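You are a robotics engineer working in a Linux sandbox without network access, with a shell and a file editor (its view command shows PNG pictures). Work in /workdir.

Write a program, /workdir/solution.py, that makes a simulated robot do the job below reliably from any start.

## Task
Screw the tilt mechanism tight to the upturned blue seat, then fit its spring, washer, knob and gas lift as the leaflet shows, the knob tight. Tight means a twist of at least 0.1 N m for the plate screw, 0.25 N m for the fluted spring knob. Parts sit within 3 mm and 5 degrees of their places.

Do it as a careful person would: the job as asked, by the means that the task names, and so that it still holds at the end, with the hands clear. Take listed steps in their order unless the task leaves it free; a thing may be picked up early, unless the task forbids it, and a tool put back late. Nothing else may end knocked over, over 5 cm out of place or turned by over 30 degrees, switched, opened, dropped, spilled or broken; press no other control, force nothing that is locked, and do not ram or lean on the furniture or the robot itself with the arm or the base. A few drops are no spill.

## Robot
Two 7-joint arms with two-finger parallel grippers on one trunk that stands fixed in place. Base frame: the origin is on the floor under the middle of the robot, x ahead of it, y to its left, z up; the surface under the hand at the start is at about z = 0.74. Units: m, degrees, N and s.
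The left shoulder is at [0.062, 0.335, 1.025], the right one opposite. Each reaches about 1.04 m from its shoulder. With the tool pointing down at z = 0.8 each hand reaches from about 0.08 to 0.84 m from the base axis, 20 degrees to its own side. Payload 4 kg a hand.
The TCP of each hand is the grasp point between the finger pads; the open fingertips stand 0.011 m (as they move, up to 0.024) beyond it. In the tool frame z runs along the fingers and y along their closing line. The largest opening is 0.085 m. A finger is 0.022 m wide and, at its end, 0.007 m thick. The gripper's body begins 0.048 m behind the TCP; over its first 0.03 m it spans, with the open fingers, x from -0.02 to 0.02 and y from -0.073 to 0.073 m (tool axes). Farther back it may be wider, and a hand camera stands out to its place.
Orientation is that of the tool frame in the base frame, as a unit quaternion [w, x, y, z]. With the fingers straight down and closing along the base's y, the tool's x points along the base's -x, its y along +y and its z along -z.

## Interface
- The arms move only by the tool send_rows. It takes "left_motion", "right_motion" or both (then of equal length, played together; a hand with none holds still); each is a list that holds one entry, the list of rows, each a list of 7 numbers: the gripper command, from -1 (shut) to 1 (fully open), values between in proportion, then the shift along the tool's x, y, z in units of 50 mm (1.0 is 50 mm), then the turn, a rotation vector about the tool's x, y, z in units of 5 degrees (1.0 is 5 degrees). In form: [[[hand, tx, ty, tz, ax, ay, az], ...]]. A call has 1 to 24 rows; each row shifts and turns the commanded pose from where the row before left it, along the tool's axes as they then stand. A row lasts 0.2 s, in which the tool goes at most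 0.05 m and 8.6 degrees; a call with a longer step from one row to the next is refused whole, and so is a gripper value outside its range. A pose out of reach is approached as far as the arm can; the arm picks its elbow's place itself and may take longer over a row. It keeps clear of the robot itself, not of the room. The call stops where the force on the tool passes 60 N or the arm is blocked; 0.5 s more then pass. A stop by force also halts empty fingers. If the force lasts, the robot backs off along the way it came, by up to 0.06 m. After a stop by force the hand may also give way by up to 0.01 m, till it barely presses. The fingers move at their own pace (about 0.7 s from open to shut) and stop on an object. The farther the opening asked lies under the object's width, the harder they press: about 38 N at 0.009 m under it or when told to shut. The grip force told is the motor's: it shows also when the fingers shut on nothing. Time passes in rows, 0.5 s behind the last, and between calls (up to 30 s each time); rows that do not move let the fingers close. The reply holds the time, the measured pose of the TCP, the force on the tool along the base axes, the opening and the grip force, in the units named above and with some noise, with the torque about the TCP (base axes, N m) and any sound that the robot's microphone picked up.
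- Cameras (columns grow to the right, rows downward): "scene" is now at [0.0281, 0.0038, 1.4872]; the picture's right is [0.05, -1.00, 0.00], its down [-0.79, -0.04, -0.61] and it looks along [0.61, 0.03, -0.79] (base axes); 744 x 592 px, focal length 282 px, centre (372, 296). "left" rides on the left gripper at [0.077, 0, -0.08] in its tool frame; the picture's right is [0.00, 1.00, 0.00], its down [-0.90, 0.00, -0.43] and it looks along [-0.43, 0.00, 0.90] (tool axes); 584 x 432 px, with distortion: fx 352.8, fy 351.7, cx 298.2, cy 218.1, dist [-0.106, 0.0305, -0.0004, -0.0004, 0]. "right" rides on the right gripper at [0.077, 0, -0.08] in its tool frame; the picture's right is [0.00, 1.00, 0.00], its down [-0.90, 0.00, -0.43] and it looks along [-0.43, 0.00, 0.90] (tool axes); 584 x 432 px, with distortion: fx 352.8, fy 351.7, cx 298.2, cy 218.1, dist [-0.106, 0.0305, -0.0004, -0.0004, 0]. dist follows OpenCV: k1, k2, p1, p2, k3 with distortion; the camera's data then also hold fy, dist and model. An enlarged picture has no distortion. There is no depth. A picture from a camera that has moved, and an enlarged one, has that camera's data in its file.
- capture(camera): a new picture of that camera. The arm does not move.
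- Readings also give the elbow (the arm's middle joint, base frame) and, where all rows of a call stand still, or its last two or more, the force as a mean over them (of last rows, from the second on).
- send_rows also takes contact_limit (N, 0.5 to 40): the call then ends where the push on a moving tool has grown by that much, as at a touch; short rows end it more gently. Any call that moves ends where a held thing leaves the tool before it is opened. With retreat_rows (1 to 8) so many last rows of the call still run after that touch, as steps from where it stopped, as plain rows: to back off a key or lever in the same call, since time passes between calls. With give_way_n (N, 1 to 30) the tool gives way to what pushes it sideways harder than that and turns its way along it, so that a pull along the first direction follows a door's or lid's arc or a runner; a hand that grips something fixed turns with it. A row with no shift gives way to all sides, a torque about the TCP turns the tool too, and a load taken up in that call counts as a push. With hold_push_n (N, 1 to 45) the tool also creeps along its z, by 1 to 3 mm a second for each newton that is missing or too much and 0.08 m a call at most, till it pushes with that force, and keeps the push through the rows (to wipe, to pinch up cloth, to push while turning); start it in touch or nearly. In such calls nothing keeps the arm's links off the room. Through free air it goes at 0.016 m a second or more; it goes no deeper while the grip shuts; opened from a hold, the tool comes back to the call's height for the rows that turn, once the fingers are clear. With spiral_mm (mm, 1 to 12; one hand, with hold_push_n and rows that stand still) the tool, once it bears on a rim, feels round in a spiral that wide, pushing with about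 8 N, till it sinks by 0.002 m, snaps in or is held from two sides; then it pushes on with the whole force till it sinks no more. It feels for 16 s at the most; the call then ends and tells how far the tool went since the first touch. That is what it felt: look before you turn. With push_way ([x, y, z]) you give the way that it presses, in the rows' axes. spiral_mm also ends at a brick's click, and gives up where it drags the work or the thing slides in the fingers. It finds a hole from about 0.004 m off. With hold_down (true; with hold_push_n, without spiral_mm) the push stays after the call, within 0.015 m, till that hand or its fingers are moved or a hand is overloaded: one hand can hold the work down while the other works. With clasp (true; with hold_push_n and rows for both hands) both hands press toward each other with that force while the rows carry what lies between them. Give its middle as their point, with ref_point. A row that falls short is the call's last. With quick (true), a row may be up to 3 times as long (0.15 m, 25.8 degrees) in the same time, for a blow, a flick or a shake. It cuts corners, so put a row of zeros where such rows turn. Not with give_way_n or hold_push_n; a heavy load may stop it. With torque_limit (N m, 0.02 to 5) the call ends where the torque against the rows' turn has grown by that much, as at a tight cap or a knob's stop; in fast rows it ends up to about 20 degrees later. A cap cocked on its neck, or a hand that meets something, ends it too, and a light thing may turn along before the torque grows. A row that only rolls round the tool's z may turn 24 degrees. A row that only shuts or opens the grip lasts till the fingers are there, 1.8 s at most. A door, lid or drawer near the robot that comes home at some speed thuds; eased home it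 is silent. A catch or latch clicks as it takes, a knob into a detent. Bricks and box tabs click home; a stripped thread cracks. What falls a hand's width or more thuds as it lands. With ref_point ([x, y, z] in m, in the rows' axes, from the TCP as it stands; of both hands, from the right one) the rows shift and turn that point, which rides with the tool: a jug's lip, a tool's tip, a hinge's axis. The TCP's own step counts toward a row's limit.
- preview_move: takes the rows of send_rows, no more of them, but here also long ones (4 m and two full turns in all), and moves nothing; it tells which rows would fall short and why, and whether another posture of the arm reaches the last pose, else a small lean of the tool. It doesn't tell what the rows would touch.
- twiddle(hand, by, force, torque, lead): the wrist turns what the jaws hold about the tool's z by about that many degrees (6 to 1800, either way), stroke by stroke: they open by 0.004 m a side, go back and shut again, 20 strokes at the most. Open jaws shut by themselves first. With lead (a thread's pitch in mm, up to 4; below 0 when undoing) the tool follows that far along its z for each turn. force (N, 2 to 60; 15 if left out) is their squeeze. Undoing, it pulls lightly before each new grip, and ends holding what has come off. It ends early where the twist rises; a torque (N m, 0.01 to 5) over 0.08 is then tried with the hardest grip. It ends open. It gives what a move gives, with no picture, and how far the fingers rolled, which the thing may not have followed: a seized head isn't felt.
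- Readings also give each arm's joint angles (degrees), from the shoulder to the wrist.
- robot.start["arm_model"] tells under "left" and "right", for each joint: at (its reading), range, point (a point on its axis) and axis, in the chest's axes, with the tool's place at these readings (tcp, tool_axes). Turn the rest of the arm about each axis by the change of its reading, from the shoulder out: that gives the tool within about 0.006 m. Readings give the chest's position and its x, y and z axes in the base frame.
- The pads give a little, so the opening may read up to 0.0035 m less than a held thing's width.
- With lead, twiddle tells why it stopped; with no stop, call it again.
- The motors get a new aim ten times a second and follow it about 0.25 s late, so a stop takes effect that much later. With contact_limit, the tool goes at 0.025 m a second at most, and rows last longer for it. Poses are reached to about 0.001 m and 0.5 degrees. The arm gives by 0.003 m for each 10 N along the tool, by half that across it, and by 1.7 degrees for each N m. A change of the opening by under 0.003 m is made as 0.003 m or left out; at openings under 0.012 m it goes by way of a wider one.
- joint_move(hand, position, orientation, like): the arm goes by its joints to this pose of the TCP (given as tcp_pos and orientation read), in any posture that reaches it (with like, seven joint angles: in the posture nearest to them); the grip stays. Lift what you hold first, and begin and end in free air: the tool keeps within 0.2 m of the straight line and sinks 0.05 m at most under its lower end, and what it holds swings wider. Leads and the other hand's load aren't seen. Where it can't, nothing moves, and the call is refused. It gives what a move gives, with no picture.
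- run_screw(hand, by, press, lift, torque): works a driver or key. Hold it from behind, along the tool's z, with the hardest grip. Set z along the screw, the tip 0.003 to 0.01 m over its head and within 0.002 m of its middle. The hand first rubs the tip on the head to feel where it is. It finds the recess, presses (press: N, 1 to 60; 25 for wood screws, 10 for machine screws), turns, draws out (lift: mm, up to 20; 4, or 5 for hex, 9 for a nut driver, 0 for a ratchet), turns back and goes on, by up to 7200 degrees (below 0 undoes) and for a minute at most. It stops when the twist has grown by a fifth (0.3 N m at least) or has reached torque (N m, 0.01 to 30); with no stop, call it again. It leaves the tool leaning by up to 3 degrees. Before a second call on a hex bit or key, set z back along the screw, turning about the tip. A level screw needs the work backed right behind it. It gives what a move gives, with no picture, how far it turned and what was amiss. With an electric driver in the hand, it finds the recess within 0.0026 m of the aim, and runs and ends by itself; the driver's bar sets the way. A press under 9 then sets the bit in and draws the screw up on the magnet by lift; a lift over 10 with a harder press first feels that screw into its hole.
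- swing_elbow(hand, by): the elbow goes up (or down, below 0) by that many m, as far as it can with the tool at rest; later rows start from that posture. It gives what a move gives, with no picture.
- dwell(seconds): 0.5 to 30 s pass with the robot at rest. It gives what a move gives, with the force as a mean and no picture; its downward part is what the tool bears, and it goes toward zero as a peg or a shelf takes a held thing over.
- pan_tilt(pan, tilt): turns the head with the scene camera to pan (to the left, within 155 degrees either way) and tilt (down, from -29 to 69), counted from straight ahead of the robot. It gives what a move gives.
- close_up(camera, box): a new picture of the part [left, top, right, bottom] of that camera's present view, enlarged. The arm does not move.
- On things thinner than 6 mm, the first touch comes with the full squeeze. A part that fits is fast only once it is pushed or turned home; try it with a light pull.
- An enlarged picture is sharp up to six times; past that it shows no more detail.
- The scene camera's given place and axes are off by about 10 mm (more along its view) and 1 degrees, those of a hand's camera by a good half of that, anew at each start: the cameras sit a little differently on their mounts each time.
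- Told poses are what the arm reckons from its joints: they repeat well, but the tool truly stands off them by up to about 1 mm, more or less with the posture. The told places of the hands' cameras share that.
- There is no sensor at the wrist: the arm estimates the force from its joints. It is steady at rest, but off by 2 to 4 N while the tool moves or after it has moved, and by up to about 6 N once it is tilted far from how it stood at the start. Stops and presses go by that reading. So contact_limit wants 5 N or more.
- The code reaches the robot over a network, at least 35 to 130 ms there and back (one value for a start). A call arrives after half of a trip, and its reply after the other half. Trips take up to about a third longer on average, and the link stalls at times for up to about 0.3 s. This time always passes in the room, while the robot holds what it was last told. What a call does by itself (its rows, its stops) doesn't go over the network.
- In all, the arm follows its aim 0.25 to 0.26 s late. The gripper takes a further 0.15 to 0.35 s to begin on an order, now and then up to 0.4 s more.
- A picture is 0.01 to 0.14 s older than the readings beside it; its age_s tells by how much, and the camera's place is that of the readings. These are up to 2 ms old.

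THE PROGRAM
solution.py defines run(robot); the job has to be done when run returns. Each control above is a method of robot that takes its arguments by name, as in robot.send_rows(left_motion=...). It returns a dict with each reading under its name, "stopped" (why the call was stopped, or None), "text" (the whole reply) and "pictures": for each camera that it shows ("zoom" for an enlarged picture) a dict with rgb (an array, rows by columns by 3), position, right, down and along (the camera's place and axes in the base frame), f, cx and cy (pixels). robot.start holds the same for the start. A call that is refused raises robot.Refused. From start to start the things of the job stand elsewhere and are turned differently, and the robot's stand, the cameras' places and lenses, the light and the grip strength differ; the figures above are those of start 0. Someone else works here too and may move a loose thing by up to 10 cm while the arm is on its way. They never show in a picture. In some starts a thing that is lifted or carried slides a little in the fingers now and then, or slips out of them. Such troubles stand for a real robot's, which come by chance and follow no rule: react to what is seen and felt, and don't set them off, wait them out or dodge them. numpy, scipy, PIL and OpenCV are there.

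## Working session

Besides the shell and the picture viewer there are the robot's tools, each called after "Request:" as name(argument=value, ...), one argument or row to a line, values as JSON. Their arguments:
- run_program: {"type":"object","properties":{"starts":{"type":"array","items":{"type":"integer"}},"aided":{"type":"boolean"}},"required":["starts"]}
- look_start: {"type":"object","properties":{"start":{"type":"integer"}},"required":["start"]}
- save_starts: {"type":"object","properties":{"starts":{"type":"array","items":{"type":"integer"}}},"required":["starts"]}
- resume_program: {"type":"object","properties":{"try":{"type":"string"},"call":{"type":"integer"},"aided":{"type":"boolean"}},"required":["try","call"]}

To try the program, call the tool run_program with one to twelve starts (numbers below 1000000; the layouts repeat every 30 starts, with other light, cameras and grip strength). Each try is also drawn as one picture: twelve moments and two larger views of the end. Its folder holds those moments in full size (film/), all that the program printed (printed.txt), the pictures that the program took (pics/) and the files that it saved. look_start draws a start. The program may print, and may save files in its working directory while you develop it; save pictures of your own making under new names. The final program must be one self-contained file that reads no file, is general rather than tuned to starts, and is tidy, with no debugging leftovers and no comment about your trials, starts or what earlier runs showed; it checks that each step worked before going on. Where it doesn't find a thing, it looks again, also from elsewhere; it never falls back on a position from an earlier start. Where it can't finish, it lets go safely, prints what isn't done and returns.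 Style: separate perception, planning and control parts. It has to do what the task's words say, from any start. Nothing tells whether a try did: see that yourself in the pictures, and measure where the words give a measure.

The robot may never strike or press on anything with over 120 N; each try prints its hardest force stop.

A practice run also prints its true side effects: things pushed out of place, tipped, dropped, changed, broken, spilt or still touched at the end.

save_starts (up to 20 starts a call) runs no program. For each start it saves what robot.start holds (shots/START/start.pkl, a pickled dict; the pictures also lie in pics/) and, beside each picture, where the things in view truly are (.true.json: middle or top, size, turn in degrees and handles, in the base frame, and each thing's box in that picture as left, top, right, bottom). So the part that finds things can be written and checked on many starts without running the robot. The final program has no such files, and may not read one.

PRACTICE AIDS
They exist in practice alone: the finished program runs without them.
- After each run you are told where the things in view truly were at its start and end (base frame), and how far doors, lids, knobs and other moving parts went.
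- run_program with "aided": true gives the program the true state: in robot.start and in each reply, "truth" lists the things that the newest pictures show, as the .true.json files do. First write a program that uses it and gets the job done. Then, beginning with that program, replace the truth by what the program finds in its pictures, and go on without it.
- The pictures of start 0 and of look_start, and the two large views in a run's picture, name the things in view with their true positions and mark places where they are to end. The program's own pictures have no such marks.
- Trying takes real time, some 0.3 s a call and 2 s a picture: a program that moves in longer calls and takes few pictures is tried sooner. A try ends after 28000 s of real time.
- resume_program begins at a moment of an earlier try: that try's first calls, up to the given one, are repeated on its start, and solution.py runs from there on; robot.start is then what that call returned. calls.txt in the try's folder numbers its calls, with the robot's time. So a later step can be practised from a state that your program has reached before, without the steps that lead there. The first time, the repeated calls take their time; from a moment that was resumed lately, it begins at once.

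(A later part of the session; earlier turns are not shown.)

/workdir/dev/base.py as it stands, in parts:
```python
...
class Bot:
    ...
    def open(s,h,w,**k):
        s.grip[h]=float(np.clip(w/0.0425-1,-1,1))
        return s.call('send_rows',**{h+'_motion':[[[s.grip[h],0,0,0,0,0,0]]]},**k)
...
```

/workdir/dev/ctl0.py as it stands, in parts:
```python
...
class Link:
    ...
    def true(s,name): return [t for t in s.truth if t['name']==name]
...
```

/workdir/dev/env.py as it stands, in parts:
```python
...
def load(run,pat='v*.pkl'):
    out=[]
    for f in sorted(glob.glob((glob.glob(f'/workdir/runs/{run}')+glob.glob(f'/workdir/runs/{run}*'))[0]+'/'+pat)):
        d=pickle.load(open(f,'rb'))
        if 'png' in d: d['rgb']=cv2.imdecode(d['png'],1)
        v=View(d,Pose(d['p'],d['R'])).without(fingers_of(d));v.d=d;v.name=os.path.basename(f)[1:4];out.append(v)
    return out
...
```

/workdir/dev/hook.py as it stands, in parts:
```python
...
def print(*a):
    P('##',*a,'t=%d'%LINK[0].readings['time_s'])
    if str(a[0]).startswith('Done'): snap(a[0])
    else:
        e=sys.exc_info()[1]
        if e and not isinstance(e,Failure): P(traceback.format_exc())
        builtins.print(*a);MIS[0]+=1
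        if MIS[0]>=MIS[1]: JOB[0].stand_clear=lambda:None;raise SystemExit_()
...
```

```bash
cd /workdir && cat dev/fits.py; cat dev/lib1.py | head -90; cat src/b3_models.py | sed -n 1,216p
```

```text
# usage: fits.py RUN v1 v2 ... : shows the views with last fitted outlines
exec(open('/workdir/dev/env.py').read())
run=sys.argv[1];ids=[];cols=3;w=584;raw=False
for a in sys.argv[2:]:
    if a.startswith('c'): cols=int(a[1:])
    elif a.startswith('w'): w=int(a[1:])
    elif a=='raw': raw=True
    elif '-' in a: ids+=list(range(int(a.split('-')[0]),int(a.split('-')[1])+1))
    else: ids.append(int(a))
d=(glob.glob(f'/workdir/runs/{run}')+glob.glob(f'/workdir/runs/{run}*'))[0]
F=pickle.load(open(d+'/fits.pkl','rb')) if os.path.exists(d+'/fits.pkl') else []
ims=[]
for i in ids:
    v=load(run,'v%03d.pkl'%i)[0];im=draw(v)
    if not raw:
        for f in [f for f in F if f[0]==i][-1:]: draw(v,f[1],im=im,r=2 if w<500 else 1)
    ims.append(label(im,'%d %s'%(i,v.d['tag'])))
show(ims,min(cols,len(ims)),w)
import re
exec(open('/workdir/dev/env.py').read())
cv2.setNumThreads(1)
NAMES={'seat':'blue task seat','tilt mechanism':'small tilt mechanism','parts board':'knob board','electric driver':'electric cross screwdriver','gas lift':'short gas lift','screw':'plate screw','spring':'tilt spring','washer':'spring washer','knob':'fluted spring knob'}
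K={k.name:k for k in list(globals().values())[::-1] if isinstance(k,Kind)}
def mm(v): return '['+' '.join('%.1f'%x for x in np.ravel(v)*1000)+']'
def err(V,k,pose):
    c=pose(k.middle+(0.04*X if k is MECHANISM else 0));T=[t for t in V[0].d['truth'] or [] if t['name']==NAMES[k.name]]
    return mm(c-min(T,key=lambda t:norm(c-t['centre']))['centre']) if T else '-'
def each(runs,pat):
    for dd in sorted(glob.glob('/workdir/runs/'+runs)):
        run=os.path.basename(dd);txt=open(dd+'/out.txt').read();F={}
        for f in pickle.load(open(dd+'/fits.pkl','rb')): F.setdefault(f[0],[]).append(f)
        for m in re.finditer(pat,txt):
            V=[load(run,'v%03d.pkl'%i)[0] for i in range(int(m['a']),int(m['b'])+1)]
            yield run,m,V,F[int(m['a'])],txt


# ---- The kinds of things. Each has its frame's origin at its foot and z pointing up. ----

class Kind:
    """What is known of a kind of thing: its shape, its edges and its colours.

    details(eye) gives edges beyond those of the solids, all of which count unless edged says
    which; marks lists (points, feature, weight) for a rough search by colour. A round thing may
    lean at any of the tilts, and lies on a flat at one of the rests; mask names a feature that
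    gives its silhouette.
    """

    def __init__(self, name, shape, spacing, marks=(), details=None, edged=None, width=0.0,
                 tilts=(0,), rests=(0,), mask=None):
        self.name, self.shape, self.spacing, self.width = name, shape, spacing * MM, width * MM
        self.tilts, self.rests, self.mask = tilts, rests, mask
        self.marks = [(np.array(points) * MM, feature, weight) for points, feature, weight in marks]
        self.details, self.edged = details, shape if edged is None else edged
        self.skin = skin(shape, 2 * self.spacing)
        low, high = self.skin.min(0), self.skin.max(0)
        self.length, self.middle = high[2], level([0, 0], (low[2] + high[2]) / 2)
        self.radius = norm(self.skin - self.middle).max()

    def outline(self, eye):
        """The edges that are seen from an eye placed in the thing's own frame."""
        parts = [solid_edges(solid, eye, self.spacing) for solid in self.edged]
        parts += [self.details(eye)] if self.details else []
        outline = np.vstack(parts)
        return outline[~hidden(self.shape, outline[:, :3], eye)]


def circle(radius, z, count=8):
    return [radius * heading(a) + z * UP for a in np.arange(count) * 360 / count]


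def lattice(xs, ys, zs):
    return list(itertools.product(xs, ys, zs))


def face_rings(*rings, count=16):
    """Details that are circles about the axis, given as (radius, height) in mm."""
    return lambda eye: np.vstack([ring(z * MM * UP, radius * MM, count) for radius, z in rings])


PLATE_THICKNESS, KNOB_PITCH = 0.003, 0.00125
HOLES = np.array([[50, 87.5, 0], [72, -87.5, 0], [-50, 87.5, 0], [-72, -87.5, 0]]) * MM
PLATE_HALF = np.array([[61.5, 101.7], [63.5, 72.5], [39.5, 42.2], [39.5, -32.5],
                       [84.6, -72.2], [84.6, -101.7]]) * MM
RACK_HOLES = np.array(lattice([-75], (-66, -22, 22, 66), [9])) * MM
SOCKET_TOP, STUD_TOP = np.array([0, 32.3, 56]) * MM, np.array([0, -53.6, 98]) * MM


def hole_edges(eye, centre=np.zeros(3), count=10):
    """What is seen of a hole in the plate: all of its top and the far half of its foot."""
    return np.vstack([ring(centre + 2.7 * MM * UP, 0.004, 2 * count),
                      ring(centre + 0.3 * MM * UP, 0.004, count, 0, bearing(eye - centre) + 100, 160)])


def all_hole_edges(eye, count=10):
    return np.vstack([hole_edges(eye, hole, count) for hole in HOLES])


def stud_edges(eye):
    return np.vstack([flanks(STUD_TOP, 0.004, 0.048, STUD_TOP[2] - 0.002, eye, 10),
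                      ring(STUD_TOP, 0.003, 8, 0, bearing(eye - STUD_TOP) + 100, 160)])


def plate_edges(eye, count=10, spacing=0.006):
    parts = [all_hole_edges(eye, count)]
    corners = np.vstack([PLATE_HALF, PLATE_HALF[::-1] * [-1, 1]])
    for a, b in zip(corners, np.roll(corners, -1, 0)):
        facing = np.dot([a[1] - b[1], b[0] - a[0]], eye[:2] - a) > 0
        z = 0 if facing else PLATE_THICKNESS
        parts.append(line(level(a, z), level(b, z), int(norm(b - a) / spacing) + 1))
    return np.vstack(parts)


def mechanism_edges(eye):
    return np.vstack([plate_edges(eye, 4), stud_edges(eye),
                      ring(SOCKET_TOP, 0.0195, 12), ring(SOCKET_TOP, 0.0165, 12)])


def corner_edges(eye, hole, empty=True):
    """The plate's edges near a hole, and the hole itself if it is empty."""
    plate = plate_edges(eye, 0, 0.006 if empty else 0.002)
    return np.vstack([hole_edges(eye, hole, 10 * empty), plate[norm(plate[:, :3] - hole) < 0.026]])


def socket_edges(eye):
    return np.vstack([ring(SOCKET_TOP, 0.0195, 24), ring(SOCKET_TOP, 0.0165, 24),
                      flanks(SOCKET_TOP, 0.0195, 0.034, 0.054, eye, 6)])


def head_edges(eye):
    """The bright top of an upright screw, seen steeply."""
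    return ring(0.0228 * UP, 0.0054, 32, -1)


def bore_edges(centre=np.zeros(3), count=16):
    return ring(centre - 0.65 * MM * UP, 0.0034, count, 1)


def insert_edges(eye):
    return np.vstack([part for hole in HOLES for part in (ring(hole, 0.0068, 16), bore_edges(hole))])


def bit_edges(eye, count=8):
    return flanks(np.zeros(3), 0.9 * MM, 0.3 * MM, 6.5 * MM, eye, count, 2.9 * MM)


def rack_edges(eye):
    return np.vstack([ring(hole, 3.15 * MM, 6, 1) for hole in RACK_HOLES])


NOTHING = joined()

SEAT = Kind(
    "seat", block(-174, 174, -192, 192, -55, -0.3, 100), 20,
    [(lattice((-120, 0, 120), (-140, -50, 50, 140), [0]), "grey", 1.0),
     (lattice([-172], (-100, -50, 0, 50), [-25]), "blue", 0.3),
     (lattice((-200, 200), (-90, 0, 90), [-30]) + lattice((-90, 0, 90), (-215, 215), [-30]),
      "grey", -0.6)],
    insert_edges, NOTHING)
MECHANISM = Kind(
    "tilt mechanism",
    joined(block(-63, 63, 70, 101.5, 0, 2.7), block(-39, 39, -72, 72, 0, 2.7),
           block(-84, 84, -101.5, -70, 0, 2.7), block(-26, 26, -71, 67, 0, 28, 5),
           drum(19.3, 20, 55.8, 0, 32.3), drum(11.4, 20, 36, 0, -53.6),
           drum(3.8, 20, 97.8, 0, -53.6), block(26, 125, 32, 42, 10, 34),
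           block(118, 166, 21, 53, 18, 38)), 6,
    [(lattice((-50, 0, 50), [88], [3]) + lattice((-70, -30, 30, 70), [-85], [3])
      + lattice((-25, 25), (-40, 0, 40), [15]) + [[142, 37, 32]], "black", 1.0),
     (lattice((-65, 65), (-15, 15), [0]) + lattice((-40, 40), (-113, 113), [0])
      + [[-100, -85, 0], [100, -85, 0], [-80, 88, 0], [80, 88, 0]], "black", -1.0)],
    mechanism_edges, NOTHING, width=58)
DECOYS = joined(MECHANISM.shape[[4, 5, 6]], *(drum(4, 0, 3, *hole[:2] / MM) for hole in HOLES))
PARTS_BOARD = Kind(
    "parts board",
    joined(block(-100, 100, -100, 100, -9, -0.5), block(-89.5, -60.5, -88, 88, -5, 8.7, 2),
           drum(10.5, -5, 8, -10, 60), drum(9, -5, 9, -10, -60), drum(3, -5, 18, -10, -60)), 10,
    [(lattice((-88, -45, 25, 88), (-88, -30, 30, 88), [0]), "brown", 1.0),
     (lattice((-115, 115), (-60, 0, 60), [-9]) + lattice((-60, 0, 60), (-115, 115), [-9]),
      "brown", -1.0)],
    rack_edges, block(-100, 100, -100, 100, -9, -0.5))
DRIVER, DRIVER_SIDEWAYS = (Kind(
    "electric driver",
    joined(block(-x, x, -y, y, 112, 221, 5), drum(0.5, 0, 8), drum(3, 7, 23), drum(3.2, 22, 95),
           drum(14, 97, 120), block(*way_bar, 97, 107)), 5,
    [(lattice((-20, 20), (-12, 12), (130, 165, 205)), "blue", 1.0),
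     (lattice([-26], [0], (99, 105)), "red", 0.7), (lattice([0], (-32, 32), (95, 110)), "red", -0.3),
     (lattice([-35], (-40, -10, 20), (15, 50)), "brown", 0.6),
     (lattice([-35], [70], (15, 40)), "brown", -0.3)],
    bit_edges, width=2 * y) for x, y, way_bar in ((17, 21, (-27, 17, -4, 4)), (21, 17, (-4, 4, -17, 17))))
GAS_LIFT = Kind(
    "gas lift", joined(drum(13.2, 0, 110), drum(24.5, 107.5, 245)), 6,
    [(circle(12, 115, 4) + circle(12, 175, 4) + circle(12, 235, 4), "black", 1.0),
     (circle(55, 130) + circle(55, 210) + circle(20, 290, 4) + circle(20, 45, 4), "black", -1.0)],
    width=50)
SCREW = Kind(
    "screw", joined(drum(2.1, 0, 3), drum(2.85, 1, 21), drum(5.45, 20, 22.9), drum(3.6, 21, 24)), 1.3,
    [(circle(3, 12, 4), "metal", 1.0), (circle(19, 12), "metal", -0.6)],
    width=11, tilts=(0, 17, 35, 52, 67, 82, 97, 112, 180), rests=(81.3, 180), mask="metal")
SPRING = Kind(
    "spring", joined(drum(14.6, 0, 41.5), drum(17, 2.3, 39.2)), 4,
    [(circle(12, 21), "metal", 0.8), (circle(9, 21), "white", -0.5),
     (circle(36, 21), "metal", -0.8), (circle(36, 21), "white", 0.3)],
    face_rings((12, 0), (12, 41.5)), width=35, tilts=(0, 18, 36, 54, 72, 90), rests=(0, 90))
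WASHER = Kind(
    "washer", drum(20.1, 0, 6.5), 3.5,
    [(circle(13, 6), "white", 1.0), (circle(27, 6), "white", -1.0)],
    face_rings((4.3, 0), (4.3, 6.5), count=12), width=40, tilts=(0, 14, 28, 45, 65))
KNOB = Kind(
    "knob", joined(drum(18.5, 0, 20), drum(25.8, 14.5, 44.3)), 4,
    [(circle(14, 28) + [[0, 0, 28]], "black", 1.0), (circle(42, 28), "black", -1.0)],
    face_rings((11.2, 44.4)), width=54, tilts=(0, 18, 54, 72, 90, 108, 162, 180), rests=(0, 180))
# The tall things once they have fallen over; their marks are counted from the middle of the body.
BODY = 0.17 * UP
FALLEN_DRIVER, FALLEN_LIFT = (Kind(
    kind.name, kind.shape[:5], 5,
    [(lattice([0], (-10, 10), (-40, -13, 13, 40)), colour, 1.0),
     (lattice([0], (-42, 42), (-40, 0, 40)) + lattice([0], (-16, 16), (-88, 88)), colour, -1.0)],
    width=width, rests=rolls) for kind, colour, width, rolls in (
        (DRIVER, "blue", 38, (0, 45, 90, 135)), (GAS_LIFT, "black", 49, (0,))))
FALLEN = {DRIVER: FALLEN_DRIVER, DRIVER_SIDEWAYS: FALLEN_DRIVER, GAS_LIFT: FALLEN_LIFT}

# How many there are of each small part, and how deep the tall things stand in their holders.
LOOSE_PARTS = {SCREW: 4, SPRING: 1, WASHER: 1, KNOB: 1}
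HOLDERS = {DRIVER: 0.064, DRIVER_SIDEWAYS: 0.064, GAS_LIFT: 0.040}
TOOL_BLOCK = joined(block(-37, 37, -140, 54, -6, 64), drum(18, 64, 192, 0, -86))
# What stands round the things that are looked for, each in that thing's frame.
SURROUNDINGS = {
    SEAT: joined(block(210, 420, -220, 220, -55, 215), block(240, 500, -600, 600, -55, 70)),
    MECHANISM: block(-95, 235, -115, 115, -9, -0.5),
    GAS_LIFT: drum(26, 0, 40),
    DRIVER: TOOL_BLOCK, DRIVER_SIDEWAYS: TOOL_BLOCK}
# Where a small thing may be laid down: the middle and the half sizes of a patch in each frame.
SPARE_ROOM = {SEAT: ((-0.115, 0, 0), 0, 0.06), PARTS_BOARD: ((0.015, -0.07, 0), 0.075, 0.15)}


class Thing:
    """One thing of a kind, where it was last seen; home is where a tall one stands in its holder."""

    def __init__(self, kind, pose):
        self.kind, self.pose, self.home = kind, pose, pose
        self.sure = self.fitted = False
        self.lost_at = None
        self.failed, self.moves = [], 0

    @property
    def shape(self):
        return moved(self.kind.shape, self.pose)

    @property
    def middle(self):
        return self.pose(self.kind.middle)
```

```bash
cd /workdir && cat src/c3_grips.py; python3 dev/fits.py 046_start1 46-47 c2 w600
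```

```text
# ---- Grips, and how to take a round thing from one pose to another ----

class Grip:
    """A way to hold a thing: the tool's pose in its frame, and the point that the pads pinch."""

    def __init__(self, pivot, axes, inset, width, aside=0.0, play=10.0, cost=0.0):
        self.pivot, self.cost = np.array(pivot, float) * MM, cost
        self.width, self.opening = width * MM, min((width + play) * MM, WIDEST)
        self.pinch = np.array([aside * MM, 0, pad_rear(self.width) + PAD_LENGTH - inset * MM])
        self.tool = Pose(self.pivot - axes @ self.pinch, axes)


MECHANISM_GRIPS = [Grip([0, -15, 13], tool_axes(-90, pitch), 4.5, 58, play=18, cost=pitch / 60)
                   for pitch in (12, 19, 26)]
STANDING_GRIPS = {DRIVER: Grip([0, 0, 132], tool_axes(0, 45), 16, 42, play=28),
                  DRIVER_SIDEWAYS: Grip([0, 0, 138], tool_axes(0, 45), 16, 34, play=28),
                  GAS_LIFT: Grip([0, 0, 131], tool_axes(0, 45), 12, 49, play=30)}


def fallen_grips(kind, pitches):
    grips = [Grip([0, 0, height], tool_axes(0, pitch), inset, kind.width / MM, 0, play, cost)
             for pitch in pitches for height in (160, 145, 185) for inset, play, cost in ((9, 30, 0), (4, 20, 1))]
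    return [grip for grip in grips if room(kind.shape, laden_cloud(grip.opening), grip.tool) > -MM]


@functools.cache
def fitting_grips(kind):
    """Grips that leave the foot free to go into a hole or over the stud."""
    pitches = [0] + [sign * pitch for pitch in (15, 25, 30, 35, 41, 47, 53) for sign in (1, -1)]
    if kind in FALLEN.values():
        return fallen_grips(kind, (45, 54, 62))
    if kind is SCREW:
        return [Grip([0, 0, 21.6], tool_axes(0, pitch), 3.0, 11, aside, play, cost + 0.1 * bool(aside))
                for pitch in pitches if pitch >= -15
                for aside in (0, 7.5, -7.5) for play, cost in ((10, 0), (5, 0.5))]
    height, inset = {SPRING: (31, 10), WASHER: (3.5, 2.6), KNOB: (30, 11)}[kind]
    return [Grip([0, 0, height], tool_axes(0, pitch), inset, kind.width / MM, aside, 14, abs(aside) / 20)
            for pitch in pitches for aside in ((0, 7, -7) if kind is WASHER else (0,))]


@functools.cache
def loose_grips(kind):
    """Grips that serve to lay a thing down somewhere else."""
    pitches = [sign * pitch for pitch in (45, 60, 75, 90, 110, 135, 160) for sign in (1, -1)]
    if kind in FALLEN.values():
        return fallen_grips(kind, pitches)
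    if kind is not SCREW:
        return [Grip(kind.middle / MM + (kind is KNOB) * 8 * UP, tool_axes(0, pitch),
                     2.6 if kind is WASHER else 8, kind.width / MM, 0, 14) for pitch in pitches]
    sideways = [Grip([0, 0, height], turn(X, skew) @ tool_axes(0, pitch), inset, width, aside, play,
                     cost + abs(skew) / 15)
                for height, inset, width in ((21.6, 3.2, 11), (10, 2.2, 6)) for pitch in pitches
                for aside in (0, 7.5, -7.5) for play, cost in ((10, 0), (5, 0.5))
                for skew in ((0, 20, -20) if abs(pitch) in (75, 90) else (0,))]
    lengthwise = [Grip([0, 0, 12], turn(X, roll) @ tool_axes(yaw + skew, 0), 3.4, 24.5, aside, 7,
                       1.5 + abs(skew) / 15 + abs(aside) / 10)
                  for roll in (81, 100, 62) for yaw in (0, 180) for skew in (0, 16, -16)
                  for aside in (0, 6, -6, 8.5, -8.5)]
    return lengthwise + [grip for grip in sideways if room(
        kind.shape, laden_cloud(grip.opening), grip.tool) > MM and (grip.width > 0.01 or room(
            kind.shape, laden_cloud(grip.width + 3 * MM), grip.tool) > 0)]


def turned_round(pose, step=15):
    """A round thing's pose at all turns about its axis, starting with its y level."""
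    side = np.cross(UP, pose.axis) if 3 < pose.tilt < 177 else np.cross(pose.axis, X)
    side = unit(side)
    axes = np.column_stack([np.cross(side, pose.axis), side, pose.axis])
    return [Pose(pose.p, axes @ turn(UP, a)) for a in range(0, 360, step)]


def alike(thing):
    """The poses that a round thing may be taken to have; some are the same either way up."""
    poses = [thing.pose]
    if thing.kind in (SPRING, WASHER):
        poses.append(thing.pose.turned(turn(thing.pose.R[:, 0], 180), thing.middle))
    return poses


def hand_poses(reach, obstacles, grip, poses, count):
    """The best few (cost, tool pose) for a grip on a thing at any of the poses."""
    axes = np.array([pose.R for pose in poses]) @ grip.tool.R
    leans, rolls = np.degrees([np.arccos(np.clip(-axes[:, 2, 2], -1, 1)),
                               np.arcsin(np.clip(np.abs(axes[:, 2, 1]), 0, 1))])
    options = []
    for k in np.flatnonzero((leans < 63) & (rolls < 35)):
        tool = poses[k] @ grip.tool
        strain = reach.strain(tool)
        if strain < 1:
            options.append((grip.cost / 2 + (leans[k] / 45) ** 2 + (rolls[k] / 15) ** 2 + strain ** 2,
                            tool))
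    cloud, found = laden_cloud(grip.opening), []
    for cost, tool in sorted(options, key=lambda option: option[0]):
        spare = room(obstacles, cloud, tool.shifted(1.2 * MM * UP))
        if spare > 0 and all(room(obstacles, cloud, tool.shifted(z * UP)) > 0 for z in (0.012, 0.035)):
            found.append((cost + 1.5 / (1 + spare / MM), tool))
            if len(found) == count:
                break
    return found


Transfer = collections.namedtuple("Transfer", "cost side thing grip take leave")


def plan_transfer(reaches, world, things, grips, goals, rise, limit=np.inf):
    """The cheapest way to take one of the things to one of the goals, or None.

    rise is how far over the goal the thing has to arrive. Grips that have failed cost more.
    """
    leaves, options = {}, []
    for (side, reach), thing in itertools.product(reaches.items(), things):
        obstacles = world.obstacles(thing)
        poses = [pose for start in alike(thing) for pose in turned_round(start)]
        for grip in grips:
            takes = hand_poses(reach, obstacles, grip, poses, 4)
            if takes and (side, grip) not in leaves:
                leaves[side, grip] = hand_poses(reach, obstacles, grip, goals, 6)
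            doubt = 0.4 * len(thing.failed) + 1.5 * thing.failed.count(grip)
            options += [Transfer(doubt + first + second + abs(twist(take, leave)) / 300,
                                 side, thing, grip, take, leave)
                        for first, take in takes for second, leave in leaves[side, grip]]
    attains = functools.cache(lambda side, pose, rise: reaches[side].attains(pose, rise))
    for option in sorted(options, key=lambda option: option.cost):
        if (option.cost < limit and attains(option.side, option.take, 0.035)
                and attains(option.side, option.leave, rise)):
            return option
    return None


def resting_poses(reach, world, thing, site):
    """Poses at free spots from which an arm can easily take a thing up again."""
    kind, poses = thing.kind, []
    tilt = 90 if kind is not SCREW else np.clip(thing.pose.tilt - 55, 81, None)
    for spot in world.free_spots(thing, site):
        if kind in (SPRING, WASHER, KNOB) and thing.pose.tilt < 120:
            poses.append(Pose(spot))
            continue
        for yaw in (0, 35, -35) + (75, -75) * (kind in FALLEN.values()):
            pose = lying(spot, reach.toward(spot) + 180 + yaw, tilt)
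            pose = pose if kind in FALLEN.values() else leaning(kind, spot, pose.axis)
            poses.append(pose.shifted((spot[2] + MM - pose(kind.skin)[:, 2].min()) * UP))
    return [pose for pose in poses if distance(world.obstacles(thing), pose(kind.skin)).min() > -MM]


def plan_fitting(reaches, world, things, goal, rise):
    """The next move toward having one of the things at the goal (or None), and whether it is the last.

    A thing that cannot go there directly is first laid down by the parts board, where it can be
    taken better; if that has not helped, at a place from which the goal is known to be in reach.
    """
    kind = things[0].kind

    def to_goal(choice):
        return plan_transfer(reaches, world, choice, fitting_grips(kind),
                             [goal] if kind is FALLEN_DRIVER else turned_round(goal), rise)

    def to_rest(thing, poses):
        return plan_transfer(reaches, world, [thing], loose_grips(kind) + fitting_grips(kind),
                             [turned for pose in poses for turned in turned_round(pose)],
                             0.012) if poses else None

    direct = to_goal(things)
    if direct and direct.cost < 4.5 + direct.thing.moves:
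        return direct, True
    for thing, site in itertools.product([thing for thing in things if thing.moves], SPARE_ROOM):
        onward = to_goal([Thing(kind, pose) for reach in reaches.values()
                          for pose in resting_poses(reach, world, thing, site)])
        plan = onward and onward.cost < 3.5 + thing.moves and to_rest(thing, [onward.thing.pose])
        if plan:
            return plan, False
    plans = [to_rest(thing, resting_poses(reaches["right"], world, thing, PARTS_BOARD))
             for thing in things if thing.moves <= min(other.moves for other in things) + 1]
    if any(plans):
        return min(filter(None, plans), key=lambda plan: plan.cost + plan.thing.moves), False
    return direct, True


def plan_turn(reach, obstacles, grip, poses, rise, wishes=()):
    """The easiest tool pose for a grip on a thing at any of the poses that meets most wishes."""
    best = None
    for _, tool in hand_poses(reach, obstacles, grip, poses, 14):
        if reach.attains(tool, rise):
            met = [bool(wish(tool)) for wish in wishes]
            if all(met):
                return tool
            if best is None or met > best[0]:
                best = met, tool
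    if best is None:
        raise Failure("the place is out of reach")
    return best[1]


def plan_stroke(reaches, obstacles, knob):
    """The arm, the grip and the tool poses of a long clockwise stroke round the knob's axis."""
    for pitch, span in ((0, 150), (-12, 120), (-20, 120), (12, 90), (-28, 90), (20, 60), (-36, 60)):
        grip = Grip([0, 0, 30], tool_axes(0, pitch), 11, 53, play=15)
        strokes = [(side, [Pose(knob, turn(UP, first - a)) @ grip.tool for a in range(0, span + 1, 30)])
                   for side in reaches for first in range(0, 360, 20)]
        strokes.sort(key=lambda stroke: max(map(reaches[stroke[0]].strain, stroke[1])))
        for side, poses in strokes:
            if (max(map(reaches[side].strain, poses)) < 0.9
                    and all(room(obstacles, laden_cloud(grip.opening), pose) > 0 for pose in poses)
                    and reaches[side].postures_for([poses[0].shifted(0.04 * UP), *poses])):
                return side, grip, poses
    raise Failure("the knob is out of reach")
```

View /workdir/pics/s.png

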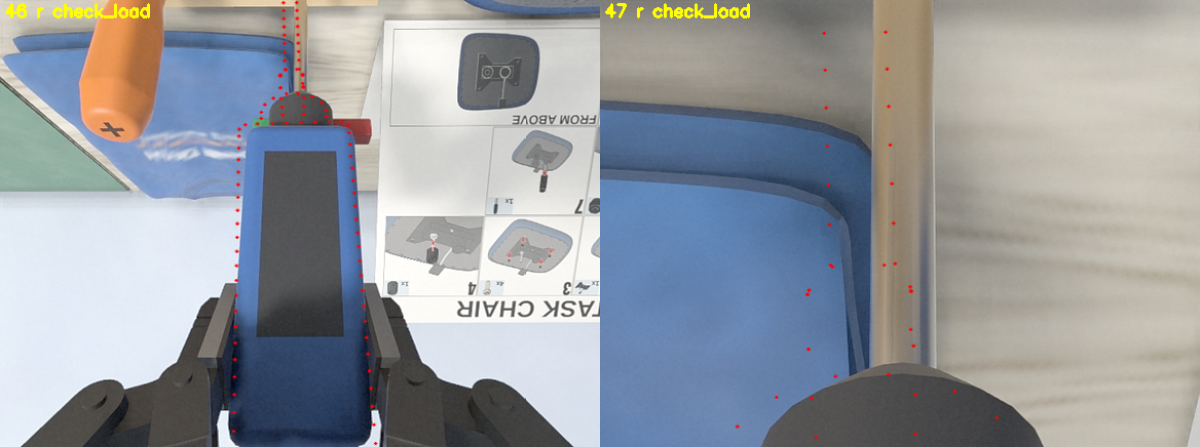

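```bash
cd /workdir && python3 dev/fits.py 046_start1 15-16 c2 w600
```

```text
(no output)
```

View /workdir/pics/s.png

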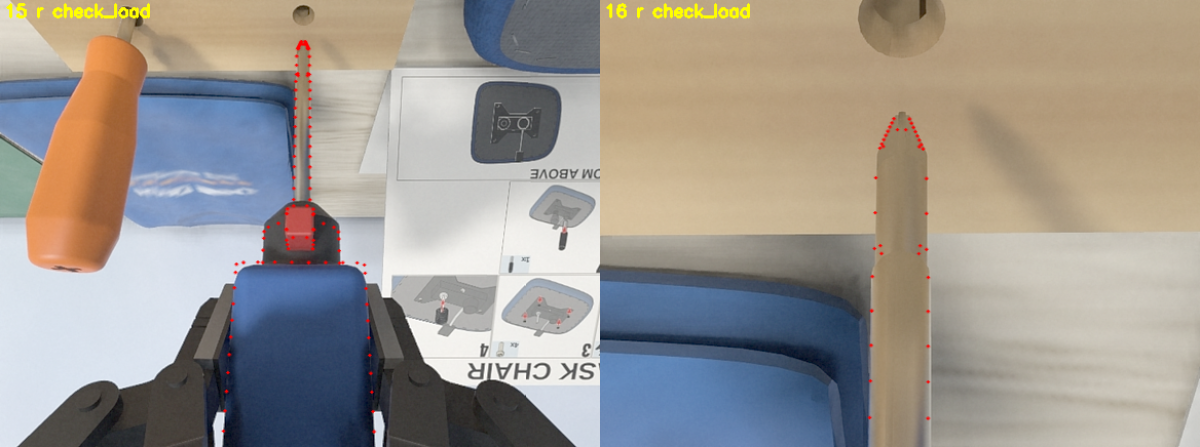

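```bash
cd /workdir && python3 - <<'E'
import json,glob
f=sorted(glob.glob('shots/0/pics/*scene*.true.json'))[0]
for t in json.load(open(f)) if isinstance(json.load(open(f)),list) else json.load(open(f)).get('things',[]):
    if 'driver' in t['name'] or 'block' in t['name'] or 'way' in t['name'] or 'lift' in t['name']: print(t)
E
grep -h "took electric driver" runs/04[456]*/out.txt | awk '{print $6}' | sort | uniq -c | sort -k2 | awk '{printf "%s:%s ",$2,$1}'; echo; cut -c1-220 runs/046_start12/out.txt | sed -n 14,90p
```

```text
{'name': 'short gas lift', 'centre': [0.753, 0.243, 0.871], 'size': [0.05, 0.05, 0.245], 'yaw': -90.0, 'tilt': 0, 'foot_top_z': [0.749, 0.994], 'box': [288, 198, 313, 256]}
{'name': 'cross screwdriver', 'centre': [0.756, -0.41, 0.841], 'size': [0.032, 0.028, 0.19], 'yaw': -92.0, 'tilt': 1, 'foot_top_z': [0.746, 0.936], 'box': [494, 220, 513, 252]}
{'name': 'electric cross screwdriver', 'centre': [0.758, -0.324, 0.899], 'size': [0.042, 0.042, 0.134], 'yaw': -92.0, 'tilt': 0, 'foot_top_z': [0.832, 0.966], 'box': [468, 209, 492, 247]}
{'name': 'way bar (green end pushed in: it drives in; red: o', 'centre': [0.754, -0.324, 0.848], 'moves': 'slides', 'axis': [-1.0, 0.04, -0.01], 'now': 0.005, 'shut_open': [-0.005, 0.005]}
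{'name': 'electric cross screwdriver shaft', 'centre': [0.759, -0.324, 0.795], 'moves': 'turns', 'axis': [-0.01, 0.0, 1.0], 'pivot': [0.759, -0.324, 0.746], 'now': -0.1, 'shut_open': [0.0, 360.0]}
[42.0]:3 [42.3]:1 [43.2]:1 [43.3]:1 [43.5]:1 [43.6]:2 [43.7]:1 [44.1]:1 [44.3]:1 [44.4]:2 [44.8]:1 [45.2]:2 [45.5]:1 [46.0]:1 [46.8]:1 [47.6]:1 
108  took electric driver op [44.4] off [-0.1 0.3 -0.6] F [-2.   1.4 -0.1]
110  held electric driver v15-15 foot [1.4 -0.5 0.5] turn 0.6 q 0.69 err [-1.7 0.4 -42.2] tilt 0/0
110  slid electric driver v15-15 foot [2.1 -0.5 -0.3] turn 0.7 q 0.66
111  bit v15-16 [1.2 -0.1 -1.0] tip err [0.2 -0.4 -0.7] axis err 0.9
116    send_rows None ['heard: thud']
117    send_rows None ['heard: thud']
117 dropped [([0.843, -0.118, 0.778], 106, -47.0)]
126 level electric driver v17-18 [721.0 -127.8 746.0] -10.7 q 0.27 err [-122.0 -9.8 78.5] tilt 0/106
133 level electric driver v19-20 [716.5 -130.3 746.0] -17.0 q 0.24 err [-126.5 -12.3 78.5] tilt 0/106
139 level electric driver v21-22 [630.2 -254.7 746.0] -5.1 q 0.21 err [-212.8 -136.7 78.5] tilt 0/106
145 level electric driver v23-24 [730.1 -139.4 746.0] -19.9 q 0.21 err [-112.9 -21.4 78.5] tilt 0/106
161 lying electric driver v27-29 [908.5 -186.4 863.0] from [-21.3 13.2 21.0] way 180/0 q 0.42 err [123.1 -68.7 69.9] tilt 75/106 tip err [331.0 -176.5 0.8] axis err 135.4
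170 lying electric driver v30-32 [789.7 -247.5 953.9] from [-22.4 -21.7 3.1] way -93/96 q 0.37 err [-50.6 -71.0 186.7] tilt 100/106 tip err [55.6 -69.5 165.7] axis err 45.1
179 lying electric driver v33-35 [658.1 -95.9 794.1] from [-10.8 10.7 19.6] way -5/0 q 0.41 err [-240.0 27.1 -5.9] tilt 68/106 tip err [-241.2 -70.6 -87.6] axis err 55.2
198 lying electric driver v38-40 [886.1 -248.3 760.9] from [-6.8 -22.9 -1.9] way 85/84 q 0.43 err [37.7 -188.0 -30.6] tilt 77/106 tip err [128.5 -402.1 -96.7] axis err 132.9
206 lying electric driver v41-43 [885.7 -416.4 773.3] from [-6.5 9.2 -14.3] way -84/96 q 0.40 err [36.7 -241.4 -20.5] tilt 75/106 
216 lying electric driver v44-46 [850.1 -127.5 777.6] from [13.2 -7.7 -18.6] way -47/132 q 0.60 err [-31.9 32.9 14.7] tilt 105/106 tip err [-3.2 4.6 1.9] axis err 1.2
216 ## Mishap: no way was found to take the electric driver. t=270
232 lying electric driver v49-51 [777.9 -232.3 978.4] from [-18.7 -20.8 -21.4] way -98/96 q 0.37 err [-56.7 -57.7 183.9] tilt 74/106 tip err [60.0 -59.7 112.2] axis err 60.2
241 lying electric driver v52-54 [889.1 -178.5 882.3] from [-1.8 21.4 1.7] way 173/0 q 0.40 err [96.9 -66.3 73.9] tilt 59/106 tip err [292.2 -184.2 -23.7] axis err 140.4
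250 lying electric driver v55-57 [887.8 -229.6 762.6] from [-8.5 16.4 -3.6] way 84/84 q 0.37 err [39.7 -163.5 -44.0] tilt 61/106 tip err [131.2 -366.9 -138.1] axis err 133.2
269 lying electric driver v60-62 [847.5 -130.7 796.9] from [-0.2 19.6 -37.9] way -56/108 q 0.44 err [-26.2 33.0 -3.7] tilt 68/106 tip err [17.9 10.9 -86.7] axis err 39.1
278 lying electric driver v63-65 [882.9 -402.9 763.7] from [-3.6 -4.2 -4.7] way -85/96 q 0.42 err [34.5 -226.7 -25.4] tilt 79/106 
286 lying electric driver v66-68 [886.3 -248.0 755.2] from [-7.0 -23.2 3.8] way 84/84 q 0.41 err [37.3 -188.7 -30.5] tilt 83/106 tip err [127.3 -404.7 -85.8] axis err 131.3
304 lying electric driver v71-73 [513.4 220.7 786.7] from [5.8 18.2 27.0] way 77/72 q 0.36 no truth 
312 lying electric driver v74-76 [722.3 280.4 823.6] from [-19.0 6.5 -9.9] way -10/156 q 0.36 no truth 
332 lying electric driver v79-81 [891.2 -333.3 919.3] from [-4.0 15.3 -35.3] way -154/12 q 0.24 err [94.0 -192.6 110.9] tilt 59/106 tip err [279.9 -257.3 13.3] axis err 112.2
340 lying electric driver v82-84 [884.6 -416.6 773.5] from [-5.3 10.6 -14.5] way -85/96 q 0.41 err [36.3 -240.7 -17.1] tilt 78/106 
349 lying electric driver v85-87 [904.7 -477.3 915.6] from [-9.4 15.3 -31.6] way 177/12 q 0.34 err [115.3 -362.2 111.8] tilt 64/106 
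349 ## Mishap: the fallen electric driver was not found. t=460
364 lying electric driver v90-92 [909.0 -186.0 847.2] from [-21.7 12.8 36.8] way 179/0 q 0.42 err [123.4 -68.9 53.7] tilt 75/106 tip err [331.1 -177.7 -16.0] axis err 136.0
373 lying electric driver v93-95 [773.2 -248.4 993.1] from [-6.0 -20.8 -36.1] way -100/96 q 0.37 err [-61.5 -81.1 182.8] tilt 57/106 tip err [54.8 -96.6 81.9] axis err 70.0
382 lying electric driver v96-98 [626.2 -93.8 785.2] from [21.1 8.6 28.5] way -175/0 q 0.42 err [-160.7 28.8 -12.1] tilt 71/106 tip err [44.5 -69.7 -88.9] axis err 131.0
401 lying electric driver v101-103 [886.2 -248.2 755.5] from [-6.9 -23.0 3.5] way 84/84 q 0.40 err [36.8 -189.0 -28.4] tilt 84/106 tip err [125.9 -405.3 -80.4] axis err 130.5
409 lying electric driver v104-106 [884.9 -419.3 772.2] from [-5.6 12.2 -13.2] way -85/96 q 0.41 err [36.8 -244.2 -21.6] tilt 75/106 
417 lying electric driver v107-109 [855.1 -130.5 771.5] from [24.2 -4.6 -12.5] way -42/156 q 0.50 err [-28.2 23.7 18.1] tilt 114/106 tip err [-1.9 -16.1 23.0] axis err 9.9
417 ## Mishap: no way was found to take the electric driver. t=563
417 FAILED no way was found to take the electric driver
417 =========== drop gas lift (0.02, 0.1)
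428 level gas lift v110-111 [746.8 385.9 749.0] 0.0 q 0.77 err [-0.2 -0.1 0.5] tilt 0/0
433  near take_standing v112-112 [-1.0 1.5 -1.4] q 0.76
440  took gas lift op [49.1] off [0.1 -0.6 0.5] F [3.5 1.7 2.2]
442  held gas lift v113-113 foot [-1.7 2.8 0.1] turn 1.3 q 0.64 err [-0.4 0.4 0.1] tilt 1/1
442  slid gas lift v113-113 foot [-4.1 5.1 -4.0] turn 4.4 q 0.62
447 dropped [([0.697, 0.236, 0.918], 9, -89.0)]
457 level gas lift v114-115 [696.7 394.0 749.0] -45.0 q 0.22 err [52.7 57.0 74.5] tilt 0/102
464 level gas lift v116-117 [687.3 385.7 749.0] -45.0 q 0.20 err [43.3 48.7 74.5] tilt 0/102
470 level gas lift v118-119 [712.8 288.6 749.0] -45.0 q 0.29 err [68.8 -48.4 74.5] tilt 0/102
474   joint_move left [ -54   54 -103   87   83   74  134]
480 level gas lift v120-121 [764.1 336.7 749.0] -45.0 q 0.18 err [120.1 -0.3 74.5] tilt 0/102
496 lying gas lift v124-126 [625.0 379.4 791.6] from [-1.7 27.2 -18.6] way 114/120 q 0.69 err [-0.2 -0.4 2.8] tilt 100/102 
496 plan left gas lift [643.8 336.6 799.8] final cost 3.2 -46 54 w [49.0]
501   joint_move left [ -6  18  -1  91 -49  64  91]
505  near pick v127-127 [-0.0 -0.2 -0.9] q 0.75
512  took gas lift op [48.0] off [0.4 0.6 0.2] F [2.4 0.5 5.2]
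520  held gas lift v128-128 foot [0.4 -0.5 0.6] turn 0.3 q 0.72 err [-0.8 -1.8 -0.8] tilt 1/3
520  slid gas lift v128-128 foot [6.3 13.1 -1.0] turn 3.7 q 0.71
528   lower to [746.0] foot [747.7 385.1 749.0] F [-1.  -1.6  2. ]
528   insert True taps 3  -0.9 -7.1 -40.0 foot-mouth [0.9 -0.8 -40.0]
530 stood False [([0.747, 0.385, 0.872], 0, -147.0)] [0.005]
530 =========== drop gas lift (0.05, 0.2)
534   joint_move left [-51  29 -65  87  45  44 150]
539 level gas lift v129-130 [755.7 388.0 749.0] 60.0 q 0.59 err [9.7 3.0 0.5] tilt 0/0
544  near take_standing v131-131 [0.5 0.9 -0.7] q 0.72
551  took gas lift op [49.1] off [-0.6 0.1 0.3] F [ 2.2 -0.3  0.9]
553  held gas lift v132-132 foot [-5.4 -2.0 -4.2] turn 2.5 q 0.59 err [7.0 1.3 -4.7] tilt 2/1
553  slid gas lift v132-132 foot [-5.3 -2.1 -5.7] turn 4.1 q 0.63
556    send_rows None ['heard: thud']
557 dropped [([0.708, 0.236, 0.822], 80, 180.0)]
566 level gas lift v133-134 [799.1 462.6 749.0] 15.0 q 0.14 err [91.1 226.6 49.5] tilt 0/80
573 level gas lift v135-136 [692.0 387.6 749.0] 15.0 q 0.22 err [-16.0 151.6 49.5] tilt 0/80
579 level gas lift v137-138 [657.0 288.1 749.0] 15.0 q 0.31 err [-51.0 52.1 49.5] tilt 0/80
585 level gas lift v139-140 [684.8 386.2 749.0] 15.0 q 0.18 err [-23.2 150.2 49.5] tilt 0/80
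601 lying gas lift v143-145 [409.6 198.0 802.5] from [-18.3 -5.9 -38.0] way -152/12 q 0.24 err [-257.3 -16.2 -29.0] tilt 78/80 
609 lying gas lift v146-148 [760.5 213.6 803.6] from [-9.3 -21.5 15.6] way -73/108 q 0.42 err [38.9 20.7 -32.9] tilt 72/80 
618 lying gas lift v149-151 [649.0 116.2 853.8] from [6.3 19.9 21.5] way -90/96 q 0.35 err [-58.9 -79.4 56.7] tilt 122/80 
634 lying gas lift v154-156 [384.1 341.1 795.5] from [15.2 21.0 -31.0] way -51/144 q 0.28 err [-351.3 139.4 -44.6] tilt 68/80 
```

```bash
cd /workdir && python3 dev/fits.py 046_start1 7 12 30 42 43 44 c3 w584
```

```text
(no output)
```

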